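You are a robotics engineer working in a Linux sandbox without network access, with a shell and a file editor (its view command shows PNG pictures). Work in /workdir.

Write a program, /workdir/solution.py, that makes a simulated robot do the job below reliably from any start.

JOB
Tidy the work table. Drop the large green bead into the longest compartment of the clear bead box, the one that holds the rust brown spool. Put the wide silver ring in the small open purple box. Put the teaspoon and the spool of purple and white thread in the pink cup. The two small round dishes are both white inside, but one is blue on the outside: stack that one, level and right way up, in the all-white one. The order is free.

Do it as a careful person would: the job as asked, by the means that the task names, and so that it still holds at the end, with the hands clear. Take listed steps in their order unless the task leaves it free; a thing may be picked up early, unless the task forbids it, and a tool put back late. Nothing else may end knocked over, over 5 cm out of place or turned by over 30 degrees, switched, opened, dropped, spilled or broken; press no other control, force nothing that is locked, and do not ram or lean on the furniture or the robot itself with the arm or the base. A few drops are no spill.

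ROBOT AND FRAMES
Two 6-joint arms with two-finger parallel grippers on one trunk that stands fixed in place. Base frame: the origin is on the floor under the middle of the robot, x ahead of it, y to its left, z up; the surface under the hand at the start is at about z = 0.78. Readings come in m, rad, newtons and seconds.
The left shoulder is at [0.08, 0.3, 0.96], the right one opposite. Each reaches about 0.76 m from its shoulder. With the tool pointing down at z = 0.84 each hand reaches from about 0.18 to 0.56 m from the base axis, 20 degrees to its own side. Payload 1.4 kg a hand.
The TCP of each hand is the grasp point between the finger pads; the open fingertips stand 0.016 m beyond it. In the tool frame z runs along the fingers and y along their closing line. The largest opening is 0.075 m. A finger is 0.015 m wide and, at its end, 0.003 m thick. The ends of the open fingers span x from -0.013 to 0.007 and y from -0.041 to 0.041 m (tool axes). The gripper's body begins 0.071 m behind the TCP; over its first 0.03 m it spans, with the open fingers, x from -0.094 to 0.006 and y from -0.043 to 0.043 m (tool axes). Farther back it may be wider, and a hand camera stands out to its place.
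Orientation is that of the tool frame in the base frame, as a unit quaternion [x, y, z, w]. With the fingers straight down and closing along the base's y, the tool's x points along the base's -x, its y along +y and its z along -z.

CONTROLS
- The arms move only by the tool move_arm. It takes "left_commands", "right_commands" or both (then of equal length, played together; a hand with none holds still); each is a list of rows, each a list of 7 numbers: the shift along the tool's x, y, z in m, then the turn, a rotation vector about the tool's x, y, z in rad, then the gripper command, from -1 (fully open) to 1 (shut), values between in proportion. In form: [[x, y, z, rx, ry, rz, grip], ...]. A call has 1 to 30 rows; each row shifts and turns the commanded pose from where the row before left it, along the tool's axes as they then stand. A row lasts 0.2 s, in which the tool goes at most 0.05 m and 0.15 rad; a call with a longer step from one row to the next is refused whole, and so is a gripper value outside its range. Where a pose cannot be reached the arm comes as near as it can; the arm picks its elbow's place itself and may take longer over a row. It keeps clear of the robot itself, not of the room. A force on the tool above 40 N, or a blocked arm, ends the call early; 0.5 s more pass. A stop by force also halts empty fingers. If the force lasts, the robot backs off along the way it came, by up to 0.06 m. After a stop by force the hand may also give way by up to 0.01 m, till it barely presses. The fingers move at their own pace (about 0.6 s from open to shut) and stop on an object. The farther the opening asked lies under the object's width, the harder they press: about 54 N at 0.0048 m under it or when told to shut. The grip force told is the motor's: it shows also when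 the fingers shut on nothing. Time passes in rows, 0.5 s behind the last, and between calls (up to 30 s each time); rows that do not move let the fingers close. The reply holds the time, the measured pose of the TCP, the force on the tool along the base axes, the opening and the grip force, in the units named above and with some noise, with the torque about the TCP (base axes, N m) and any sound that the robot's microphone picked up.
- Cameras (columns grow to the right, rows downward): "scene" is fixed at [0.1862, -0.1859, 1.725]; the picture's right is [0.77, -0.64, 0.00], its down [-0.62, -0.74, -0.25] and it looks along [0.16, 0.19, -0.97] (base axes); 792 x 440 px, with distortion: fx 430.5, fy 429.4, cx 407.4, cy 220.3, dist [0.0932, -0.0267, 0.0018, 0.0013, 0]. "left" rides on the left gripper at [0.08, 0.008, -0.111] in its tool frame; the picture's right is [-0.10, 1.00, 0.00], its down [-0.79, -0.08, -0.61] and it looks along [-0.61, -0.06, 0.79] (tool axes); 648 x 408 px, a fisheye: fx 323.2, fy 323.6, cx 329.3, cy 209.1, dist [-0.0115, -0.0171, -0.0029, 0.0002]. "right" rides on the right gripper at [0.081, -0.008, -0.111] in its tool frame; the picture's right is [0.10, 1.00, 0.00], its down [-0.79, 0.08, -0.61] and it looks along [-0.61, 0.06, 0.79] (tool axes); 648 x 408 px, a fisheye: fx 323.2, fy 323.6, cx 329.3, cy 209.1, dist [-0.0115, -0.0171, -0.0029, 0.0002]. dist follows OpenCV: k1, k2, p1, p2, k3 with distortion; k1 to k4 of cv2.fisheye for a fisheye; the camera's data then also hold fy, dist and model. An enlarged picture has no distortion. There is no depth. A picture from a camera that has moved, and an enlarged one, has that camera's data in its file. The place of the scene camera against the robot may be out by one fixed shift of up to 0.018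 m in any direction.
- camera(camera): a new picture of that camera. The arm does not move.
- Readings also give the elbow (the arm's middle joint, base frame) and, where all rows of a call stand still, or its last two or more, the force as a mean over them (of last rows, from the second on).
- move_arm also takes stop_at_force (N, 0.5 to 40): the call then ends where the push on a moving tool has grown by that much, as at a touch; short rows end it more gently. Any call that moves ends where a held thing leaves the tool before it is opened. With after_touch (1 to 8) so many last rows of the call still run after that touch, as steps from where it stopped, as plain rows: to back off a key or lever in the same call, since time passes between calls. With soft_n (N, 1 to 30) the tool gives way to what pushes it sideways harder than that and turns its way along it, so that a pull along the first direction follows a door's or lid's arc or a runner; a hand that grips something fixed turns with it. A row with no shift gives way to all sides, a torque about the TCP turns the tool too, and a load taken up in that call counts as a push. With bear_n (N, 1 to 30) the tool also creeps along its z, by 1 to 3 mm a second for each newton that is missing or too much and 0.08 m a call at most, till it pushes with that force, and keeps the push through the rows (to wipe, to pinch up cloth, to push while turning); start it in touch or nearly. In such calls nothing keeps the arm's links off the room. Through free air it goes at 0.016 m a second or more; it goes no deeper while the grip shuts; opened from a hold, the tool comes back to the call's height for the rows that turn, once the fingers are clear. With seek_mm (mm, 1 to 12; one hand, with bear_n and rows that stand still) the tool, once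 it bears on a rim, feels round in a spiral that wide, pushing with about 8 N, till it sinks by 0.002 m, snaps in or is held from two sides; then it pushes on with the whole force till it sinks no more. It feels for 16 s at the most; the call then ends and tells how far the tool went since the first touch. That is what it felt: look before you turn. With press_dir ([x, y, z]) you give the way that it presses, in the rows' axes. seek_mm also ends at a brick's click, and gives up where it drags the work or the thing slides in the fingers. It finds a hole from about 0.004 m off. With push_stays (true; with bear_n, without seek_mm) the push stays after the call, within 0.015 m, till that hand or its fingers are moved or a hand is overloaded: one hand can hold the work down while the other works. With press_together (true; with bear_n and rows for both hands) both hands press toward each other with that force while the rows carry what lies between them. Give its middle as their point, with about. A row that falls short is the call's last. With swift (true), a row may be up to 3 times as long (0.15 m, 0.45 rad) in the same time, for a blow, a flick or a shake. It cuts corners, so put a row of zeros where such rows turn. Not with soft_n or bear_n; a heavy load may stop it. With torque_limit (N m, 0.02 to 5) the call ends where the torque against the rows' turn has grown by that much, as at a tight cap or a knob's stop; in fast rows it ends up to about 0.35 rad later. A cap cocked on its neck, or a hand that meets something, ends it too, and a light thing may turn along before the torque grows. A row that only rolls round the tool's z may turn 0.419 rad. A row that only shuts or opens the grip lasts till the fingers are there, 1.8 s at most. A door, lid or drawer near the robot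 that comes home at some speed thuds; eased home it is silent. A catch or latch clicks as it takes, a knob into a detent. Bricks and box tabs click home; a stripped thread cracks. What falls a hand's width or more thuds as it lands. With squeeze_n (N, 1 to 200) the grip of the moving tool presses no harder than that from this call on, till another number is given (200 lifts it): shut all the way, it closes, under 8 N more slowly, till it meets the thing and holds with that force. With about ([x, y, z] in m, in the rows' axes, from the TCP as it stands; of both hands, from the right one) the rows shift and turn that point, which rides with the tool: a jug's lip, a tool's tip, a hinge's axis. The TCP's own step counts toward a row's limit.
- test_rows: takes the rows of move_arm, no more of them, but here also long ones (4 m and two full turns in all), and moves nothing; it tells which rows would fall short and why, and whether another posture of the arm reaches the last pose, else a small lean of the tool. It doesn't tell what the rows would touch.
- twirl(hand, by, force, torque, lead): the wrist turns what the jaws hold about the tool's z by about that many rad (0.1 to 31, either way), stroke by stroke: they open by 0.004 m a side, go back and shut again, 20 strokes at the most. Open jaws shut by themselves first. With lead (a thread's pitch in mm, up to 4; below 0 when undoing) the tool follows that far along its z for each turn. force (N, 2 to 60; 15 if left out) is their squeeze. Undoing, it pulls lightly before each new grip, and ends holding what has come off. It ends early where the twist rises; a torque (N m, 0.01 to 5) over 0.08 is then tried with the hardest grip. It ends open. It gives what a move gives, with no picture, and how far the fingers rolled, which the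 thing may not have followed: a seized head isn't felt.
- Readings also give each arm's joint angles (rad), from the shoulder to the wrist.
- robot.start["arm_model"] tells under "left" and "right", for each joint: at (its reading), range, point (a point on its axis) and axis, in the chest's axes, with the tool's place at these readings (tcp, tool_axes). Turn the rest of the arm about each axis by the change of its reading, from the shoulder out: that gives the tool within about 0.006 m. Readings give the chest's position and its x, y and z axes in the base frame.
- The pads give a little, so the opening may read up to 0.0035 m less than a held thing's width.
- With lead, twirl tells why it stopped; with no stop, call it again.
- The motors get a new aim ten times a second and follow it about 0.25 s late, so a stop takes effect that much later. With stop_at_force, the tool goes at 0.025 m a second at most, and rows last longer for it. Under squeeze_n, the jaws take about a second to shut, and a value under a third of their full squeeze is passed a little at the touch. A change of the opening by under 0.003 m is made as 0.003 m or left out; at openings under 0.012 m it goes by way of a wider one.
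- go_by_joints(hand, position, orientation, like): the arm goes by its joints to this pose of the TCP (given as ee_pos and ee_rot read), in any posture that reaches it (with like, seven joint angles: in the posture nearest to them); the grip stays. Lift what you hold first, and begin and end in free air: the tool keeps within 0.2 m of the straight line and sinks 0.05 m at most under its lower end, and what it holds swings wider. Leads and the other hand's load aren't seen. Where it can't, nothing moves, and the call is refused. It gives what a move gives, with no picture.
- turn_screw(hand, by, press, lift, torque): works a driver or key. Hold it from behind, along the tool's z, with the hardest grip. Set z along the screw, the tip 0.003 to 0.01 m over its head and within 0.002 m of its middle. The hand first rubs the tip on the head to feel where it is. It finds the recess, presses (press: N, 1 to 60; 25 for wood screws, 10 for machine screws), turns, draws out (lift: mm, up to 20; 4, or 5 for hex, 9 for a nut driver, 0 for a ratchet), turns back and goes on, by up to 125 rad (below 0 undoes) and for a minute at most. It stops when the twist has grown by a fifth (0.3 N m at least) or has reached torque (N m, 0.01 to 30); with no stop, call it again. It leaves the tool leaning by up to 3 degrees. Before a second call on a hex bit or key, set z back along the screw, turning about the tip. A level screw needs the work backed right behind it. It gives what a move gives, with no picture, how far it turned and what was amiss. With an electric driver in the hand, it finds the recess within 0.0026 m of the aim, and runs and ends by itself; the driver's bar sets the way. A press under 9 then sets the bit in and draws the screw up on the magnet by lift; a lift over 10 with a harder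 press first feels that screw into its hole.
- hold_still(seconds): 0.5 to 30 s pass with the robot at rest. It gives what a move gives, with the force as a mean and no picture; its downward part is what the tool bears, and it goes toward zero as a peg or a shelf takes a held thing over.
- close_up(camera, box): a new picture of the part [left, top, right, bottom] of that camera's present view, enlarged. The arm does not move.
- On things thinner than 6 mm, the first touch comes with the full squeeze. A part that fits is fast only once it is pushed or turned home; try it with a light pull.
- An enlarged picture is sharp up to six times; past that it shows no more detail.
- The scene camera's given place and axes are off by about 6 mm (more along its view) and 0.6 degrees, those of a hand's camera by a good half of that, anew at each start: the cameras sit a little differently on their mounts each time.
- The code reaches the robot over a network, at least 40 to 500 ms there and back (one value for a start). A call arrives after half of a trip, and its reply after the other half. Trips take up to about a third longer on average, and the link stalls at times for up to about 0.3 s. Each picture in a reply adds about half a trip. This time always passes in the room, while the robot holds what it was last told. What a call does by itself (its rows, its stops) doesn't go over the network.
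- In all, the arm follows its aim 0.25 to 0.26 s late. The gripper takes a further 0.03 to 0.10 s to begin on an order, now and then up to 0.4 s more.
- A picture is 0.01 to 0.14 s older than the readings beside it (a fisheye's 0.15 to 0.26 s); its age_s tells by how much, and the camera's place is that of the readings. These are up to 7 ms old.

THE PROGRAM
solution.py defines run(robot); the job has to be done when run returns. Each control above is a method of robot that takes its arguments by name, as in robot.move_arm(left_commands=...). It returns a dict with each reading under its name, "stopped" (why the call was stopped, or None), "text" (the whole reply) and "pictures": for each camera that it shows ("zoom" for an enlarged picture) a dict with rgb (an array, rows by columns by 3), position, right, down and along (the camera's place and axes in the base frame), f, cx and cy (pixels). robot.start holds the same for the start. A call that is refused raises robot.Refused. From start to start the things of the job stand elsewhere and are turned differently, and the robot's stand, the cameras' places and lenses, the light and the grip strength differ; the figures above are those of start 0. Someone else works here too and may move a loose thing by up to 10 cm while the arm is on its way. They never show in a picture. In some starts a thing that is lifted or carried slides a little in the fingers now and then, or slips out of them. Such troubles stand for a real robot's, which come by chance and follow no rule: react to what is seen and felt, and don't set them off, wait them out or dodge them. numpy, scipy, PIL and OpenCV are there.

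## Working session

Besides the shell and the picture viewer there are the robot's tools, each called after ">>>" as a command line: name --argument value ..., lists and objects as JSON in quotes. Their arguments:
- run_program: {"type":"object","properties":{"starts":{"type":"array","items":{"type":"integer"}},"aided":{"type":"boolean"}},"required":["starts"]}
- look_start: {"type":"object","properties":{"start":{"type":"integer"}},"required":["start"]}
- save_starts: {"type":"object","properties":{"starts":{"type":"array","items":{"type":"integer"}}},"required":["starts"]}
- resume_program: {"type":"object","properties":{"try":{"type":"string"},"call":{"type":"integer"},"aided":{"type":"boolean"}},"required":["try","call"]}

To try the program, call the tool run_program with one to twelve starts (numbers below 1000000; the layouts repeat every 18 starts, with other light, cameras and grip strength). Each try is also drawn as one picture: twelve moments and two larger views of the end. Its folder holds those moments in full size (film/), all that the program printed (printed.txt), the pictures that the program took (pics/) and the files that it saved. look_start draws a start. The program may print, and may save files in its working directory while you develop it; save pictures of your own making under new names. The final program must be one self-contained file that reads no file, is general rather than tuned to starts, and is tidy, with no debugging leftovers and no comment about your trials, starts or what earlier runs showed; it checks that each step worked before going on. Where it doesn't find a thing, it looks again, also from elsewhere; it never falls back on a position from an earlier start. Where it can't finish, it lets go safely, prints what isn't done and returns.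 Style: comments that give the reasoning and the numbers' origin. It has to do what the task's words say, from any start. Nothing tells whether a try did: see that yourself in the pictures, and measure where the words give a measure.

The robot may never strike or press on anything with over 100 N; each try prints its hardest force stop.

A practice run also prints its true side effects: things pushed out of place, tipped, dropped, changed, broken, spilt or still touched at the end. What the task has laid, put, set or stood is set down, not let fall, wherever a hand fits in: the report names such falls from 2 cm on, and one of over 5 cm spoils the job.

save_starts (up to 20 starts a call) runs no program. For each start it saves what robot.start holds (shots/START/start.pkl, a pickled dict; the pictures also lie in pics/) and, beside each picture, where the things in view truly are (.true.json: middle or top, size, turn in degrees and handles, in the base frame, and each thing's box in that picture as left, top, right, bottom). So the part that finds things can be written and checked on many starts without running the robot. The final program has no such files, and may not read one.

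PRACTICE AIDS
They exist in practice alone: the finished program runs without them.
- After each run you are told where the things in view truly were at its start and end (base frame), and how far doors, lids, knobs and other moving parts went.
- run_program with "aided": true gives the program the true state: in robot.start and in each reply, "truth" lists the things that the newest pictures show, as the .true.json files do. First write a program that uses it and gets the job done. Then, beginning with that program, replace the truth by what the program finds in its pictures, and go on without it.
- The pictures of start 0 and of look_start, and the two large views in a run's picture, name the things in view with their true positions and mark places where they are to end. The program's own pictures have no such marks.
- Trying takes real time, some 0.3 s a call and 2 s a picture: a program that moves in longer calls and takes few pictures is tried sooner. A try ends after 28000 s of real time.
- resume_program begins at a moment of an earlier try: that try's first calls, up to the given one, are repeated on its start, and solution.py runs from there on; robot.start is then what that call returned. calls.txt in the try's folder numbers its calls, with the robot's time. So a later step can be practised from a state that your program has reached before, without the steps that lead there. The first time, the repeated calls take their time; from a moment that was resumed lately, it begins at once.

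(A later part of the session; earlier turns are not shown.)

```bash
cd /workdir && cat src/c_things.py
```

```text
# ------------------------------------------------------------------ the things

def circle(radius, z, count=24):
    return radius * level(np.arange(count) * 2 * np.pi / count) + z * UP


def circles(*profile):
    return np.concatenate([circle(radius, z) for radius, z in profile])


def block_edges(middle, half):
    """Points along a block's edges, which a fisheye shows bent."""
    points = np.stack(grid(*[np.linspace(-1, 1, 5)] * 3), -1)
    return np.unique(middle + half * points[(np.abs(points) == 1).sum(1) >= 2], axis=0)


def lathed(profile, thickness, order=(0, 1, 2)):
    """Distance to a wall of this thickness whose line (radius, z) is turned about the z axis."""
    starts, steps = np.array(profile[:-1]), np.diff(profile, axis=0)

    def distance(points):
        x, y, z = (points[..., k] for k in order)
        r, nearest = np.hypot(x, y), np.inf
        for (r0, z0), (dr, dz) in zip(starts, steps):
            along = np.clip(((r - r0) * dr + (z - z0) * dz) / (dr * dr + dz * dz), 0, 1)
            nearest = np.minimum(nearest, np.hypot(r - r0 - along * dr, z - z0 - along * dz))
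        return nearest - thickness / 2
    return distance


def blocks(*corners):
    """Distance to blocks, each given by its lowest and its highest corner."""
    def distance(points):
        nearest = np.inf
        for low, high in corners:
            beyond = np.maximum(low - points, points - high)
            nearest = np.minimum(nearest, np.linalg.norm(np.maximum(beyond, 0), axis=-1) + np.minimum(beyond.max(-1), 0))
        return nearest
    return distance


class Shape:
    """A kind of thing in its own frame, which has its origin under the thing's middle.

    layers: for each colour the convex parts that show in it. hole: a part that does not.
    distance: of points from the solid thing. period: the turn after which it looks the same.
    unseen: parts that take up room but are not looked for."""

    def __init__(self, layers, distance, period=0.0, hole=None, unseen=()):
        self.layers, self.distance, self.period, self.hole = layers, distance, period, hole
        shown = np.concatenate([part for parts in layers.values() for part in parts])
        self.points = np.concatenate([shown, *unseen])
        self.radius = np.hypot(*shown[:, :2].T).max()
        self.middle = (shown[:, 2].min() + shown[:, 2].max()) / 2 * UP

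    def signed_parts(self, colour):
        return [(1, part) for part in self.layers[colour]] + ([] if self.hole is None else [(-1, self.hole)])


DISH_RADIUS, DISH_HEIGHT = 0.055, 0.024
NESTED = 0.011                      # how much higher one dish stands in the other
DISH_WALL = lathed([(0.0, 0.003), (0.032, 0.003), (0.0535, 0.0225)], 0.005)
CUP_FLOOR, CUP_HEIGHT, CUP_INSIDE = 0.004, 0.075, (0.0255, 0.039)    # inside radius at floor and rim
SPOOL_RADIUS, SPOOL_HALF = 0.019, 0.0455
BOX_FLOOR = 0.003
# The teaspoon's handle as (x, height, half width), and its bowl.
HANDLE = np.array([[-0.070, 0.002, 0.004], [-0.052, 0.002, 0.0047], [-0.010, 0.009, 0.0035], [0.025, 0.0125, 0.0025]])
HANDLE_PARTS = [np.array([[x, side * half, z + up] for x, z, half in HANDLE[k:k + 2] for side in (-1, 1) for up in (-0.001, 0.001)])
                for k in range(3)]
BOWL = np.concatenate([circle(1, 0) * [0.023, 0.0145, 0] + [0.047, 0, 0.012],
                       circle(1, 0, 12) * [0.012, 0.0075, 0] + [0.047, 0, 0.003]])
# The bead box: the long compartment runs along x; its spool lies toward -x.
CASE_HALF, CASE_HEIGHT, CELL_Y, CELL_HALF = np.array([0.121, 0.086]), 0.038, -0.0215, 0.020
RUST_MIDDLE = np.array([-0.044, CELL_Y, 0.033])

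SHAPES = {
    "bead": Shape({"green": [circles((0.0055, 0.0), (0.0085, 0.004), (0.0085, 0.010), (0.0055, 0.014))]},
                  lathed([(0.0, 0.007), (0.002, 0.007)], 0.014)),
    "ring": Shape({"silver": [circles((0.0145, 0.003), (0.013, 0.006))]},
                  lathed([(0.0115, 0.0029), (0.0115, 0.0031)], 0.006), hole=circle(0.009, 0.005)),
    "purple box": Shape({"purple": [block_edges([0, 0, 0.013], [0.043, 0.043, 0.013])]},
                        blocks(([-0.043, -0.043, 0], [0.043, 0.043, BOX_FLOOR]),
                               *[([-0.043, y, 0], [0.043, y + 0.003, 0.026]) for y in (-0.043, 0.04)],
                               *[([x, -0.043, 0], [x + 0.003, 0.043, 0.026]) for x in (-0.043, 0.04)]), np.pi / 2),
    "cup": Shape({"pink": [circles((0.028, 0.0), (0.0415, CUP_HEIGHT))]},
                 lathed([(0.0, 0.0025), (0.027, 0.0025), (0.0405, 0.0735)], 0.003)),
    "spool": Shape({"spool": [circles((0.012, -SPOOL_HALF), *[(0.0185, x) for x in np.linspace(-0.039, 0.039, 4)],
                                      (0.012, SPOOL_HALF))[:, [2, 0, 1]] + SPOOL_RADIUS * UP]},
                   lambda p: lathed([(0.013, -0.04), (0.013, 0.04)], 0.012, (1, 2, 0))(p - SPOOL_RADIUS * UP), np.pi),
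    # What shows of the spool and the spoon once they stand in the cup.
    "spool's top": Shape({"yellow": [circle(0.013, 0.0)]}, None),
    "spoon's handle": Shape({"silver": HANDLE_PARTS[:2]}, None),
    "spoon": Shape({"silver": [BOWL, *HANDLE_PARTS]},
                   blocks(([-0.07, -0.005, 0], [-0.02, 0.005, 0.008]), ([-0.02, -0.004, 0.005], [0.025, 0.004, 0.014]),
                          ([0.025, -0.0145, 0], [0.07, 0.0145, 0.014])), 2 * np.pi),
    "white dish": Shape({"white": [circles((0.033, 0.0), (DISH_RADIUS, DISH_HEIGHT))]}, DISH_WALL),
    "blue dish": Shape({"white": [circle(DISH_RADIUS, DISH_HEIGHT)]}, DISH_WALL, unseen=[circle(0.033, 0.0)]),
    "bead box": Shape({"clear": [np.concatenate([block_edges([0, 0, 0], [*CASE_HALF - 0.004, 0]),
                                                 block_edges([0, 0, CASE_HEIGHT], [*CASE_HALF, 0])])],
                       "rust": [block_edges(RUST_MIDDLE, [0.042, 0.015, 0.002])]},
                      blocks(([*-CASE_HALF, 0], [CASE_HALF[0], CELL_Y - CELL_HALF, CASE_HEIGHT]),
                             ([-CASE_HALF[0], CELL_Y + CELL_HALF, 0], [*CASE_HALF, CASE_HEIGHT]),
                             ([*-CASE_HALF, 0], [0, 0, CASE_HEIGHT]), ([*-CASE_HALF, 0], [*CASE_HALF, 0.002]),
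                             ([CASE_HALF[0] - 0.005, -CASE_HALF[1], 0], [*CASE_HALF, CASE_HEIGHT])), 2 * np.pi),
}


class Thing:
    """A thing at a pose: its origin and its axes as columns."""

    def __init__(self, name, position, axes):
        self.name, self.shape, self.position, self.axes = name, SHAPES[name], position, axes
        self.contrast = self.seen = 0.0     # how well it matched, and how much of it was in sight

    def at(self, points):
        return self.position + points @ self.axes.T

    @property
    def middle(self):
        return self.at(self.shape.middle)

    def own(self, points):
        return (points - self.position) @ self.axes

    def distance(self, points):
        return self.shape.distance(self.own(points))

    def into(self, tcp, axes):
        """This thing, posed in a tool's axes."""
        return Thing(self.name, (self.position - tcp) @ axes, axes.T @ self.axes)

    def out_of(self, tcp, axes):
        """This thing, posed in a tool's axes, back in the base frame."""
        return Thing(self.name, tcp + axes @ self.position, axes @ self.axes)

    @property
    def level_ways(self):
        return ANY_WAY[[0, 1, 5] if self.shape.period else [0, 1]]

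    def moved(self, shift, swing=(0, 0, 0)):
        """This thing shifted, and turned about its middle."""
        axes = turn(swing) @ self.axes
        return Thing(self.name, self.middle + shift - axes @ self.shape.middle, axes)

    def outlines(self, view, colour):
        return [(sign, cv2.convexHull(view.pixels(self.at(part)).astype(np.float32))[:, 0])
                for sign, part in self.shape.signed_parts(colour)]

    def silhouette(self, view, colour):
        mask = np.zeros(view.clear.shape, np.uint8)
        for sign, outline in self.outlines(view, colour):
            cv2.fillConvexPoly(mask, np.round(outline * 8).astype(np.int32), int(sign > 0), shift=3)
        return mask


def stances(name):
    """The thing over the origin, in each way that it can come to rest."""
    lying = Thing(name, np.zeros(3), np.eye(3))
    return [lying, lying.moved((SPOOL_HALF - SPOOL_RADIUS) * UP, [0, -np.pi / 2, 0])] if name == "spool" else [lying]


def apart(a, b):
    """How far the points of a thing are from where they were, allowing for its symmetry."""
    return cdist(a.at(a.shape.points), b.at(b.shape.points)).min(1).max()


# ------------------------------------------------------------------ finding things

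# A thing that is there shows a contrast of 0.55 to 0.95; look-alikes mostly under 0.5, and 0.6 at the most.
FAIR, SURE, CERTAIN = 0.4, 0.55, 0.68
RIM_SEEN = 0.45                     # a dish shows an edge round 0.7 to 0.95 of its rim, less behind the fingers
# The ways a fit may move a thing, each by a first step: shifts, then turns.
ANY_WAY = np.diag([0.003, 0.003, 0.003, 0.05, 0.05, 0.05])


def sum_inside(row_sums, outline):
    """The sum of an image inside a convex outline, from its running sums along the
    rows (Green's theorem). It changes smoothly with the outline, which a fit needs."""
    closed = np.concatenate([outline, outline[:1]])
    marks = np.concatenate([[0], np.cumsum(np.linalg.norm(np.diff(closed, axis=0), axis=1))])
    at = np.linspace(0, marks[-1], 161)
    x, y = np.interp(at, marks, closed[:, 0]), np.interp(at, marks, closed[:, 1])
    return map_coordinates(row_sums, [(y[1:] + y[:-1]) / 2 + 1, (x[1:] + x[:-1]) / 2 + 0.5],
                           order=1, mode="nearest") @ np.diff(y)


def fit(thing, views, ways, others=()):
    return best_fit([thing], views, ways, others)


def best_fit(guesses, views, ways, others):
    """Move the best of the guesses in the given ways till its outlines best enclose its colours."""
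    sums = [(view, colour, np.pad((2 * view.colour(colour) - 1) * view.telling(others), 1).cumsum(1))
            for view in views for colour in guesses[0].shape.layers]

    def match(trial):
        return sum(sign * sum_inside(row_sums, outline) for view, colour, row_sums in sums
                   for sign, outline in trial.outlines(view, colour))

    def cost(x):    # the first term holds back what the pictures do not tell
        return 0.5 * x @ x - match(thing.moved(*np.split(x @ ways, 2)))

    thing, x = max(guesses, key=match), np.zeros(len(ways))
    for size in (1.5, 0.5):
        x = minimize(cost, x, method="Nelder-Mead", options={
            "initial_simplex": x + size * np.vstack([np.zeros(len(x)), np.eye(len(x))]),
            "xatol": 0.05, "fatol": 1.0, "maxfev": 60 * len(x)}).x
    return judged(thing.moved(*np.split(x @ ways, 2)), views, others)


def judged(thing, views, others=()):
    """Note how much more of its colour lies within the thing's outline than just outside."""
    contrasts = []
    for colour in thing.shape.layers:
        inside, round_it, seen = np.zeros(2), np.zeros(2), [0.0]
        for view in views:
            mask, weight = thing.silhouette(view, colour), view.telling(others)
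            band = (cv2.dilate(mask, np.ones((13, 13), np.uint8)) - cv2.dilate(mask, np.ones((3, 3), np.uint8))) * view.clear
            inside += (view.colour(colour) * weight * mask).sum(), (weight * mask).sum()
            round_it += (view.colour(colour) * weight * band).sum(), band.sum()
            area = sum(sign * cv2.contourArea(outline) for sign, outline in thing.outlines(view, colour))
            seen.append(min(1.0, (weight * mask).sum() / (area + 1)))
        contrasts.append((inside[0] / (inside[1] + 10) - round_it[0] / (round_it[1] + 10), max(seen)))
    thing.contrast, thing.seen = np.mean(contrasts, 0)
    return thing


def best_views(thing, views):
    """The five views that show the most of a thing."""
    points = thing.at(thing.shape.points)[None]
    return sorted(views, key=lambda view: -view.sees(points).mean() ** 2 * view.sharpness(thing.middle))[:5]


def likely_places(stance, views, low, high, ground, others, count=3):
    """Where between the corners low and high a thing may stand so, at the heights that ground
    gives: the best matches of its outline from above with the mean of the views' colours."""
    shape = stance.shape
    step = 0.002 if shape.radius < 0.1 else 0.004
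    half = int((shape.radius + 0.012) / step)
    points = plane_points(np.subtract(low, half * step), np.add(high, half * step), step, stance.middle[2])
    points[..., 2] += ground(points)
    maps = {colour: overhead(views, colour, points, others) for colour in shape.layers}
    best, headings, places = -np.inf, 0.0, []
    for heading in np.arange(0, shape.period + 1e-6, 0.006 / shape.radius):
        score = 0
        for colour in shape.layers:
            mask = np.zeros((2 * half + 1,) * 2, np.uint8)
            for sign, part in shape.signed_parts(colour):
                flat = (stance.at(part) @ turn(heading * UP).T)[:, 1::-1] / step + half
                cv2.fillConvexPoly(mask, cv2.convexHull(np.round(flat * 8).astype(np.int32)), int(sign > 0), shift=3)
            band = cv2.dilate(mask, np.ones((9, 9), np.uint8)) - mask
            score += cv2.matchTemplate(maps[colour], (mask / mask.sum() - band / band.sum()).astype(np.float32), cv2.TM_CCORR)
        best, headings = np.maximum(best, score), np.where(score > best, heading, headings)
    for _ in range(count):
        i, j = np.unravel_index(best.argmax(), best.shape)
        if best[i, j] < 0.1:
            break
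        places.append(stance.moved(points[i + half, j + half] - stance.middle, headings[i, j] * UP))
        cv2.circle(best, (int(j), int(i)), int(shape.radius / step), 0, -1)
    return places


def candidates(name, views, low, high, ground, others, least=FAIR):
    """All matches of a thing standing on that ground that have the least contrast given, the best first."""
    found = [fit(guess, best_views(guess, views), guess.level_ways, others)
             for stance in stances(name) for guess in likely_places(stance, views, low, high, ground, others)]
    return sorted((thing for thing in found if thing.contrast > least and thing.seen > 0.4), key=lambda thing: -thing.contrast)


def rust_in_place(case, views):
    """Whether the bead box has stayed, by its rust brown spool. The box itself has too faint an outline for a view
    or two. From low down the walls hide up to three quarters of the spool, but what shows must be in its place."""
    area = inside = round_about = 0
    for view in views:
        place, rust = case.silhouette(view, "rust") * view.clear, view.colour("rust") * view.clear
        surround = view.covered([case.at(block_edges(RUST_MIDDLE, [0.1, 0.05, 0.002]))])
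        area, inside, round_about = area + place.sum(), inside + (rust * place).sum(), round_about + (rust * surround).sum()
    return inside > max(0.15 * area, 0.5 * round_about, 10)


def rim_pixels(view, middle):
    """Going outward from a dish's bright middle, the first steep fall in brightness on each line."""
    spokes = view.pixels(middle) + np.arange(10, 200)[:, None, None] * circle(1, 0, 120)[:, :2]
    light, clear = (cv2.remap(image, spokes.astype(np.float32), None, cv2.INTER_LINEAR)
                    for image in (view.tint_and_light()[1], view.clear.astype(np.float32)))
    fall = light[:-4] - light[4:]
    edge = (fall[:-1] > 0.1) & (fall[:-1] > fall[1:]) & np.minimum.accumulate(clear > 0.99)[5:]
    return spokes[edge.argmax(0) + 2, np.arange(120)][edge.any(0)]


def fit_rim(dish, views):
    """Fit a dish's place and slant to the edge of its white inside, which stands out against glare and
    grey walls too. Its contrast is then the share of the rim in which such an edge was found."""
    def gaps(x):    # in pixels, from each edge point to the rim
        rim = dish.moved(*np.split(x @ ANY_WAY[:5], 2)).at(circle(DISH_RADIUS - 0.001, DISH_HEIGHT, 90))
        return np.concatenate([
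            np.interp(heading_of(found - middle), heading_of(outline), np.hypot(*outline.T), period=2 * np.pi)
            - np.hypot(*(found - middle).T) for view, middle, found in zip(views, middles, edges)
            for outline in [view.pixels(rim) - middle]])

    middles = [view.pixels(dish.at(DISH_HEIGHT * UP)) for view in views]
    edges, x = [rim_pixels(view, dish.at(DISH_HEIGHT * UP)) for view in views], np.zeros(5)
    for noise in (8.0, 3.0, 1.0):
        x = least_squares(lambda x: np.append(softened(gaps(x)[:, None] / noise), 0.6 * x), x, max_nfev=20).x
    new = dish.moved(*np.split(x @ ANY_WAY[:5], 2))
    new.contrast = (np.abs(gaps(x)) < 1.5).sum() / (120 * len(views))
    return new


class Slab:
    """A level rectangle that things can lie on: it encloses the large patches of its
    colour, or only the one under a thing that stands on it."""

    def __init__(self, colour, views, top, under=None):
        points = plane_points(REACH_LOW, REACH_HIGH, 0.004, top)
        patch = overhead(views, colour, points, [under] if under else []) > 0.5
        near = np.linalg.norm(points - under.position, axis=-1) < under.shape.radius if under else np.ones_like(patch)
        patch = patch | near if under else patch
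        _, labels, stats, _ = cv2.connectedComponentsWithStats(
            cv2.morphologyEx(patch.astype(np.uint8), cv2.MORPH_OPEN, np.ones((4, 4), np.uint8)))
        kept = [label for label in np.unique(labels[near]) if label and stats[label, cv2.CC_STAT_AREA] > 300]
        middle, size, angle = cv2.minAreaRect(points[np.isin(labels, kept)][:, :2].astype(np.float32)) if kept else ((0, 0), (0, 0), 0)
        self.middle, self.half, self.axes = np.array([*middle, top]), np.array(size) / 2 + 0.003, turn(rad(angle) * UP)

    def beside(self, points):
        """How far points lie outside its edges."""
        return (np.abs((points - self.middle) @ self.axes)[..., :2] - self.half).max(-1)
```

```bash
cd /workdir && cat src/d_bench.py
```

```text
# ------------------------------------------------------------------ the bench

# Poses of the left hand as (x, y, z, heading, tilt, roll), in degrees; the right hand takes
# their mirror images. They show the whole reach and turn every joint, 0.18 m over the table.
SURVEY = [(0.40, 0.30, 0.97, 0, 0, 0), (0.42, 0.30, 0.96, 90, 0, 0), (0.29, 0.30, 0.99, 0, 0, 0),
          (0.45, 0.32, 1.02, 10, 20, 0), (0.56, 0.17, 1.02, -10, 35, 0), (0.60, 0.13, 1.00, -20, 40, 90),
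          (0.45, 0.10, 1.00, -25, 20, 0), (0.50, 0.08, 1.00, -25, 25, -90), (0.42, 0.14, 0.98, -100, 22, 0),
          (0.38, 0.28, 0.96, -110, 0, 0), (0.27, 0.12, 0.99, -25, 0, 0)]
PARKED = (0.25, 0.52, 0.98, 40, 0, 0)
# The beam that carries the arms, their feet and the camera's pole, with the margin that the robot keeps.
TRUNK = blocks(([-0.2, -0.44, 0.7], [0.16, 0.44, 0.885]), ([0.0, -0.04, 0.8], [0.13, 0.04, 1.8]),
               *[([-0.02, y - 0.06, 0.8], [0.13, y + 0.06, 1.0]) for y in (-0.3, 0.3)])
CAMERA_SEAT = np.array([0.08, 0.0, -0.111])
VOXEL, CLUTTER_HEIGHT = 0.01, 0.13
STRAYING = 0.125                    # a thing may be moved by 0.1 m, and its place is not known exactly


def posture(arm, x, y, z, heading, tilt, roll):
    """The true angles at which the arm reads this pose, mirrored for the right arm."""
    axes = tool_axes(rad(arm.sign * heading), rad(tilt), rad(arm.sign * roll))
    return arm.kin.solve(np.array([x, arm.sign * y, z]) + arm.kin.shift, axes) + arm.zeros


def in_base(tcps, axes, points):
    """Points given in tool axes, for each of many poses."""
    return tcps[:, None] + points @ np.swapaxes(axes, 1, 2)


def arm_balls(arm, postures):
    """Middles and radii of balls that fill the hand behind its fingers, and the links."""
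    elbow, wrist, hub, tcps, axes = arm.kin.chain(postures)
    links = [hub, (hub + wrist) / 2] + [wrist + part * (elbow - wrist) for part in np.linspace(0, 1, 6)]
    return (np.concatenate([in_base(tcps, axes, HAND_BALLS[:, :3]), np.stack(links, 1)], 1),
            np.append(HAND_BALLS[:, 3], [0.045] * len(links)))


def claimed_balls(arm):
    """Balls that fill an arm with its fingers, where it is and where it is about to go."""
    postures = np.array([arm.angles, *arm.ahead[::2]])
    balls, radii = arm_balls(arm, postures)
    fingers = in_base(*arm.kin.pose(postures), np.array([[0.0, 0.0, 0.0], [-0.02, 0.0, -0.04]]))
    return np.concatenate([balls, fingers], 1).reshape(-1, 3), np.tile(np.append(radii, [0.04, 0.05]), len(postures))


def both_fingers(opening):
    depths = np.array([TIP, 0.01, 0.003, -0.005, -0.013, -0.024, -0.035, -0.048, -0.06])
    return np.concatenate([finger_points(opening, side, depths) for side in (-1, 1)])


class Bench:
    """The two arms and what they know of the table."""

    def __init__(self, robot):
        readings = dict(robot.start)
        self.arms = [Arm(robot, name, readings) for name in ("left", "right")]
        self.things = {}            # what stands on the table, by name
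        self.inside = {}            # for each thing that lies in its goal, the goal's name
        self.laid_anew = set()      # the names of those that were taken and laid down again
        self.hard_to_see = None     # the name of one that was just missed though it was there
        self.mat = self.scale = None    # the slabs; the scale is the one under a raised dish
        self.clutter = None         # distance to all else, on a grid
        self.first_views, self.first_things = [], []    # the table as it was found

    def other(self, arm):
        return self.arms[arm is self.arms[0]]

    def besides(self, *names):
        """All known things but these, with what the hands hold."""
        held = [arm.carried() for arm in self.arms if arm.held]
        return [thing for thing in [*self.things.values(), *held] if thing.name not in names]

    def ground(self, points):
        """The height of what a thing would lie on at these points."""
        height = np.full(points.shape[:-1], TABLE)
        for slab in filter(None, (self.mat, self.scale)):
            height[slab.beside(points) < 0] = slab.middle[2]
        return height

    def surely_table(self, points):
        """Whether points lie between the mat and the things as they first stood. The table's
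        edges are hard to tell from the wooden floor, but they cannot run there."""
        corners = self.mat.middle + block_edges(0, [*self.mat.half, 0]) @ self.mat.axes.T
        edges = ConvexHull(np.concatenate([corners, *[thing.at(thing.shape.points) for thing in self.first_things]])[:, :2]).equations
        return (points[..., :2] @ edges[:, :2].T + edges[:, 2]).max(-1) < 0

    def update(self, thing):
        """Note a thing's new place; what lies in it has gone along."""
        for name, goal in self.inside.items():
            if goal == thing.name:
                self.things[name] = self.things[name].moved(thing.position - self.things[goal].position)
        self.things[thing.name] = thing

    # ---- the first look round

    def survey(self):
        views = []
        for arm in self.arms:
            tcp = arm.pose[0]
            arm.slide(np.array([tcp[0], tcp[1], max(tcp[2], 0.96)]), speed=0.15)
        for arm in self.arms:
            for pose in SURVEY:
                with contextlib.suppress(Setback):      # a view from where it got to serves as well
                    arm.follow(joint_path(arm.intended, posture(arm, *pose)))
                views.append(arm.look())
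            arm.follow(joint_path(arm.intended, posture(arm, *PARKED)))
        if calibrate(self.arms, views) < 300:
            print("Little of the table's grain could be matched; the arms may be some millimetres out.")
        self.take_stock(views)

    def take_stock(self, views):
        self.mat = Slab("mat", views, MAT)
        self.arms[0].grain = self.arms[1].grain = Grain(views, self.mat)
        for name in ("cup", "purple box", "bead box", "bead", "spool"):
            self.search(name, views, FAIR)
        self.tell_dishes_apart(views)
        for name in ("spoon", "ring"):      # bare metal last, when its look-alikes are known
            self.search(name, views, FAIR)
        self.map_clutter(views)
        self.first_views, self.first_things = views, list(self.things.values())
        for view in views:
            view.classes.clear()            # they fill much memory and are seldom needed again

    def search(self, name, views, least, round_about=None):
        """Look in these views for a thing with the least contrast given, all over the
        table or as far as it may have strayed from a point. True if it was found."""
        low, high = (REACH_LOW, REACH_HIGH) if round_about is None else (round_about[:2] - STRAYING, round_about[:2] + STRAYING)
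        if name == "blue dish":
            guesses = likely_places(stances(name)[0], views, low, high, self.ground, self.besides(name))
            if "white dish" in self.things:     # it may have slipped and lie partly on that
                guesses += [Thing(name, point, np.eye(3)) for point in self.things["white dish"].at(circle(0.03, NESTED, 6))]
            return self.search_dish(views, guesses)
        for thing in candidates(name, views, low, high, self.ground, self.besides(name)):
            match = thing.contrast * min(1, thing.seen / 0.8)   # a part of a look-alike matches all too easily
            if match > max(least, CERTAIN) or match > least and not self.was_always_there(thing):
                self.update(thing)
                return True
        return False

    def search_dish(self, views, guesses):
        """Look for the blue dish by its rim, which also tells how high and how slanting it lies."""
        white = self.things.get("white dish")
        for rim in sorted((fit_rim(guess, best_views(guess, views)[:2]) for guess in guesses), key=lambda rim: -rim.contrast):
            if rim.contrast > RIM_SEEN and (white is None or np.linalg.norm(rim.position - white.position) > 0.007):
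                if judged(rim, views).contrast > 0.25:
                    self.update(rim)
                    return True
        return False

    def was_always_there(self, thing):
        """Whether the first views show something else like a thing in its place: then it may be a look-alike."""
        if any(first.name == thing.name and apart(first, thing) < 0.02 for first in self.first_things):
            return False
        return judged(thing.moved(0), best_views(thing, self.first_views), self.first_things).contrast > 0.25

    def tell_dishes_apart(self, views):
        """Find the two white rims, at whatever height, and see which has a blue wall under it."""
        others, rims = self.besides("white dish", "blue dish"), []
        for guess in likely_places(stances("blue dish")[0], views, REACH_LOW, REACH_HIGH, lambda points: TABLE + 0.015, others, 5):
            rim = fit(guess, best_views(guess, views), ANY_WAY[:3], others)
            if rim.contrast > FAIR and abs(rim.position[2] - TABLE - 0.02) < 0.04:
                rims.append(rim)
        for rim in sorted(rims, key=lambda rim: -rim.contrast)[:2]:
            whole, shares = Thing("white dish", rim.position, rim.axes), np.zeros(2)
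            for view in views:
                wall = cv2.erode(whole.silhouette(view, "white") & ~rim.silhouette(view, "white") & view.clear,
                                 np.ones((3, 3), np.uint8))
                shares += (view.colour("navy") * wall).sum(), (view.colour("white") * wall).sum()
            dish = rim if shares[0] > shares[1] else whole
            if dish.name not in self.things:
                if dish.position[2] > TABLE + 0.012 and self.scale is None:
                    self.scale = Slab("black", views, dish.position[2], dish)
                dish.position[2] = self.ground(dish.position)
                self.things[dish.name] = fit(dish, best_views(dish, views), dish.level_ways, others)

    def map_clutter(self, views):
        """Space is free where a view sees through it to the table or to a known thing.
        All other space counts as taken, up to the height of the tallest clutter."""
        level_points = plane_points(REACH_LOW, REACH_HIGH, VOXEL, TABLE)
        layers = np.arange(0, CLUTTER_HEIGHT + 0.05, VOXEL)
        points = (level_points[:, :, None] + layers[:, None] * UP).reshape(len(level_points), -1, 3)
        free = np.zeros(points.shape[:2])
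        for view in views:
            bare = np.maximum(view.colour("wood") + view.colour("mat"), 0)
            for thing in self.things.values():
                for colour in thing.shape.layers:
                    bare = np.maximum(bare, cv2.dilate(thing.silhouette(view, colour), np.ones((7, 7), np.uint8)))
            if self.scale is not None:
                bare = np.maximum(bare, view.covered([self.scale.middle + block_edges(0, [*self.scale.half, 0]) @ self.scale.axes.T]))
            # Closing takes out studs, seams and the fringes between colours.
            bare = cv2.morphologyEx(bare, cv2.MORPH_CLOSE, np.ones((7, 7), np.uint8)) * view.clear
            free += view.sample(bare, points) > 0.7
        free = (free > 0).reshape(*level_points.shape[:2], -1) | (layers > CLUTTER_HEIGHT)
        taken = ~np.maximum.accumulate(free, axis=2)        # nothing floats
        taken[:, :, :2] = False                             # papers and the like are no obstacle to the hand's bulk
        self.clutter = distance_transform_edt(~taken) * VOXEL - VOXEL / 2

    # ---- keeping clear

    def distance(self, points, skip=(), give=0.0):
        """From points to the nearest thing or clutter, or to the table and the scale, which count
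        as lower by give. Farther than 0.05 m is not told apart."""
        nearest = np.minimum(points[..., 2] + give - TABLE, 0.1)
        if self.scale is not None:
            nearest = np.minimum(nearest, np.maximum(points[..., 2] + give - self.scale.middle[2], self.scale.beside(points)))
        low = points[..., 2] < TABLE + CLUTTER_HEIGHT + 0.07
        points = points[low]
        some = map_coordinates(self.clutter, ((points - [*REACH_LOW, TABLE]) / VOXEL).T, order=1, mode="nearest")
        for thing in self.things.values():
            if thing.name not in skip:
                near = ((points - thing.middle) ** 2).sum(1) < (thing.shape.radius + 0.07) ** 2
                some[near] = np.minimum(some[near], thing.distance(points[near]))
        nearest[low] = np.minimum(nearest[low], some)
        return nearest

    def clearances(self, arm, postures, opening, skip=()):
        """For each posture the room round the fingers (which may just touch the table), and round the rest."""
        tcps, axes = arm.kin.pose(postures)
        fingers = self.distance(in_base(tcps, axes, both_fingers(opening)), skip, 0.01).min(1)
        balls, radii = arm_balls(arm, postures)
        room = self.distance(balls, skip)
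        room[:, :len(HAND_BALLS)] = np.minimum(room, TRUNK(balls))[:, :len(HAND_BALLS)]
        theirs, their_radii = claimed_balls(self.other(arm))
        apart = (cdist(balls.reshape(-1, 3), theirs) - their_radii).min(1).reshape(room.shape) - 0.04
        fingers_apart = (cdist(tcps, theirs) - their_radii).min(1) - 0.05
        return fingers, np.minimum((np.minimum(room, apart) - radii).min(1), fingers_apart)

    def load_clearance(self, arm, held, postures, skip=()):
        points = in_base(*arm.kin.pose(postures), held.at(held.shape.points))
        return self.distance(points, skip).min(1)

    def shortfall(self, arm, path):
        """By how much a path comes nearer to anything than it should."""
        tcps = arm.kin.pose(path)[0]
        # An empty hand passes 0.1 m over the table, and so over whatever may have been moved unseen.
        below = self.load_clearance(arm, arm.held, path) if arm.held else tcps[:, 2] - TIP - TABLE - 0.075
        room = np.array([*self.clearances(arm, path, arm.opening), below])
        # The soft arm cuts corners by a centimetre or two; the ends have the room they have.
        way = np.cumsum(np.linalg.norm(np.diff(tcps, axis=0, prepend=tcps[:1]), axis=1))
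        wanted = np.minimum(0.025, np.minimum(room[:, :1] + 0.2 * way, room[:, -1:] + 0.2 * (way[-1] - way)) - 0.003)
        return max(0.0, (wanted - room).max())

    def travel(self, arm, goal, onward=()):
        """Go to a posture by the lowest way that keeps well clear of everything, provided
        that the robot would also go on through the postures onward. False if there is none."""
        def raised(q, part):        # toward a posture with the hand 0.27 m over the table
            return q + part * (np.array([q[0], 0.35, 1.15, 1.1, q[4], q[5]]) - q)

        def drawn_in(q):            # the same nearer to the shoulder, where it passes the other arm
            return np.array([q[0], -0.1, 1.0, 1.2, np.pi / 2, q[5]])

        arm.come_out()
        start = arm.intended
        ways = [[start, raised(start, first), raised(goal, second), goal] for first, second in
                [(0, 0), (0.2, 0.2), (0.5, 0.1), (0.1, 0.5), (0.5, 0.5), (1, 0.4), (0.4, 1), (1, 1)]]
        ways.append([start, raised(start, 0.6), drawn_in(start), drawn_in(goal), raised(goal, 0.6), goal])
        paths = [np.concatenate([joint_path(a, b) for a, b in zip(stops, stops[1:])]) for stops in ways]
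        for shortfall, k in sorted((self.shortfall(arm, path), k) for k, path in enumerate(paths)):
            marks = paths[k][np.linspace(0, len(paths[k]) - 1, 19).astype(int)]
            if shortfall < 0.015 and arm.allows(np.array([*marks, *onward])):
                arm.follow(paths[k], 0.15 if arm.held else 0.22)
                arm.ahead = list(onward)
                return True
        arm.shunned.append((goal, np.inf))
        return False

    def park(self, *arms):
        """Take these arms out of the way; the other one goes first if it bars the way."""
        def parked(arm):
            goal = posture(arm, *PARKED)
            return np.abs(arm.intended - goal).max() < 0.05 or self.travel(arm, goal)

        for arm in arms:
            if not (parked(arm) or parked(self.other(arm)) and parked(arm)):
                arm.slide(arm.pose[0] + 0.04 * UP)
                if not parked(arm):
                    raise Setback(f"the {arm.name} arm finds no clear way back")

    # ---- looking again

    @property
    def free_to_look(self):
        """The arms that hold nothing, or nothing that hides much."""
        return [arm for arm in self.arms if not arm.held or arm.held.shape.radius < 0.02]

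    def viewpoint(self, arm, point, elevation, not_along=()):
        """Score and posture for a look at a point from about this elevation, past the
        other hand, and from another side than the directions not_along."""
        heading, tilt, roll, aside, far = grid(
            rad(np.arange(-180, 180, 20)), rad([0, 12, 25, 38, 50]), rad(np.arange(-180, 180, 30)), [-0.4, 0, 0.4], [0.22, 0.3])
        axes = tool_axes(heading, tilt, roll)
        # Some 18 degrees under the picture's top edge the point is clear of the fingers.
        ray = apply(axes, unit(np.stack([np.full_like(aside, -0.33), aside, np.ones_like(aside)], -1)))
        postures = arm.kin.solve(point - far[:, None] * ray - axes @ CAMERA_SEAT, axes)
        score = -10 * np.abs(np.arcsin(-ray[:, 2]) - elevation) - 15 * far - 2 * np.abs(aside)
        for direction in not_along:
            score -= 8 * np.maximum(unit(ray[:, :2]) @ unit(direction[:2] + 1e-9), 0) ** 2
        score -= 0.5 * np.nan_to_num(np.abs(postures - arm.intended)).max(1) + arm.dislike(postures)
        balls, radii = arm_balls(self.other(arm), self.other(arm).angles[None])
        between = np.clip(ray @ (point - balls[0]).T, 0, far[:, None])
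        score -= 10 * (np.linalg.norm(point - between[..., None] * ray[:, None] - balls, axis=-1) < radii + 0.025).any(1)
        best = np.flatnonzero((arm.slack(postures) > 0.12) & np.isfinite(score))
        best = best[np.argsort(-score[best])[:600]]
        if len(best):
            fingers, rest = self.clearances(arm, postures[best], arm.opening)
            best = best[(fingers > 0.035) & (rest > 0.025) & (arm.kin.pose(postures[best])[0][:, 2] > TABLE + 0.11)]
        return (score[best[0]], postures[best[0]]) if len(best) else (-np.inf, None)

    def look(self, arm):
        """A view without the pixels that the other hand's fingers may hide."""
        view, other = arm.look(), self.other(arm)
        tcp, axes = other.pose
        if np.linalg.norm(tcp - view.position) < 0.4 and view.sees(tcp[None, None]):
            view.clear &= ~view.covered([tcp + part @ axes.T for part in finger_slices(other.opening)])
        return view

    def look_at(self, point, elevation, arms, not_along=()):
        """A view of a point by the better placed of these arms, in a list; empty if none can get there."""
        for _ in range(4):
            plans = [(*self.viewpoint(arm, point, elevation, not_along), arm) for arm in arms]
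            _, goal, arm = max(plans, key=lambda plan: plan[0])
            if goal is not None and self.travel(arm, goal):
                return [self.look(arm)]
        return []

    def look_round(self, point, elevations):
        """Views of a point by the free hands, each from another side. From the second on, yields all so far."""
        views = []
        for elevation in elevations:
            sides = [point - view.position for view in views[-2:] if np.linalg.norm((point - view.position)[:2]) > 0.08]
            views = views + self.look_at(point, elevation, self.free_to_look, sides)
            if len(views) > 1:
                yield views

    def follow_up(self, name, views):
        """Bring a thing's place up to date from fresh views. False if they do not show it."""
        old = self.things[name]
        if name == "bead box":
            return rust_in_place(old, views)
        if name == "blue dish":
            return self.search_dish(views, [old]) or self.search(name, views, SURE, old.position)
        new = fit(old, views, old.level_ways, self.besides(name))
        if new.seen < 0.7:          # a part of it, such as the spoon's bowl, does not tell how it is turned
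            new = fit(old, views, ANY_WAY[:2], self.besides(name))
        stayed = new.contrast > 0.25 and apart(old, new) < 0.005
        if new.seen > 0.4 and new.contrast > (FAIR if stayed else SURE):
            self.update(new)
            return True
        return stayed and new.seen > 0.15 or self.search(name, views, SURE, old.position)

    def in_sight(self, name, views):
        """Whether a hand that has come to a thing may go on. If its views do not show the thing, that is
        looked for and the hand has to come anew; found where it was, it is just hard to see from there."""
        old, hard_to_see, self.hard_to_see = self.things[name], self.hard_to_see, None
        if self.follow_up(name, views) or name == hard_to_see:
            return True
        if not self.find_again(name):
            raise Setback(f"the {name} is nowhere to be seen")
        if apart(old, self.things[name]) < 0.02:
            self.hard_to_see = name
        return False

    def notice_changes(self, views):
        """Look about for the nearby things that these views do not show where they were."""
        hidden = {"bead box", *self.inside, self.inside.get("blue dish")}
        for name, thing in list(self.things.items()):
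            if name not in hidden and max(view.sharpness(thing.middle) for view in views) > 0.3:
                if judged(thing, views, self.besides(name)).contrast < 0.3:
                    self.search(name, views, CERTAIN, thing.position)

    def find_again(self, name):
        """Look for a thing from above where it was last, then from elsewhere, then all over the table."""
        self.park(*self.arms)
        views = []
        if name in self.things:
            last = self.things[name].middle
            last[2] = self.ground(last)
            for views in self.look_round(last, (1.4, 1.0, 1.0)):
                if (len(views) > 2 or name != "bead box") and self.search(name, views, 0.5, last):
                    return True
        for arm in self.free_to_look:
            self.park(self.other(arm))
            views += [self.look(arm) for pose in SURVEY[2::2] if self.travel(arm, posture(arm, *pose))]
            if views and self.search(name, views, 0.5):
                return True
        return False
```

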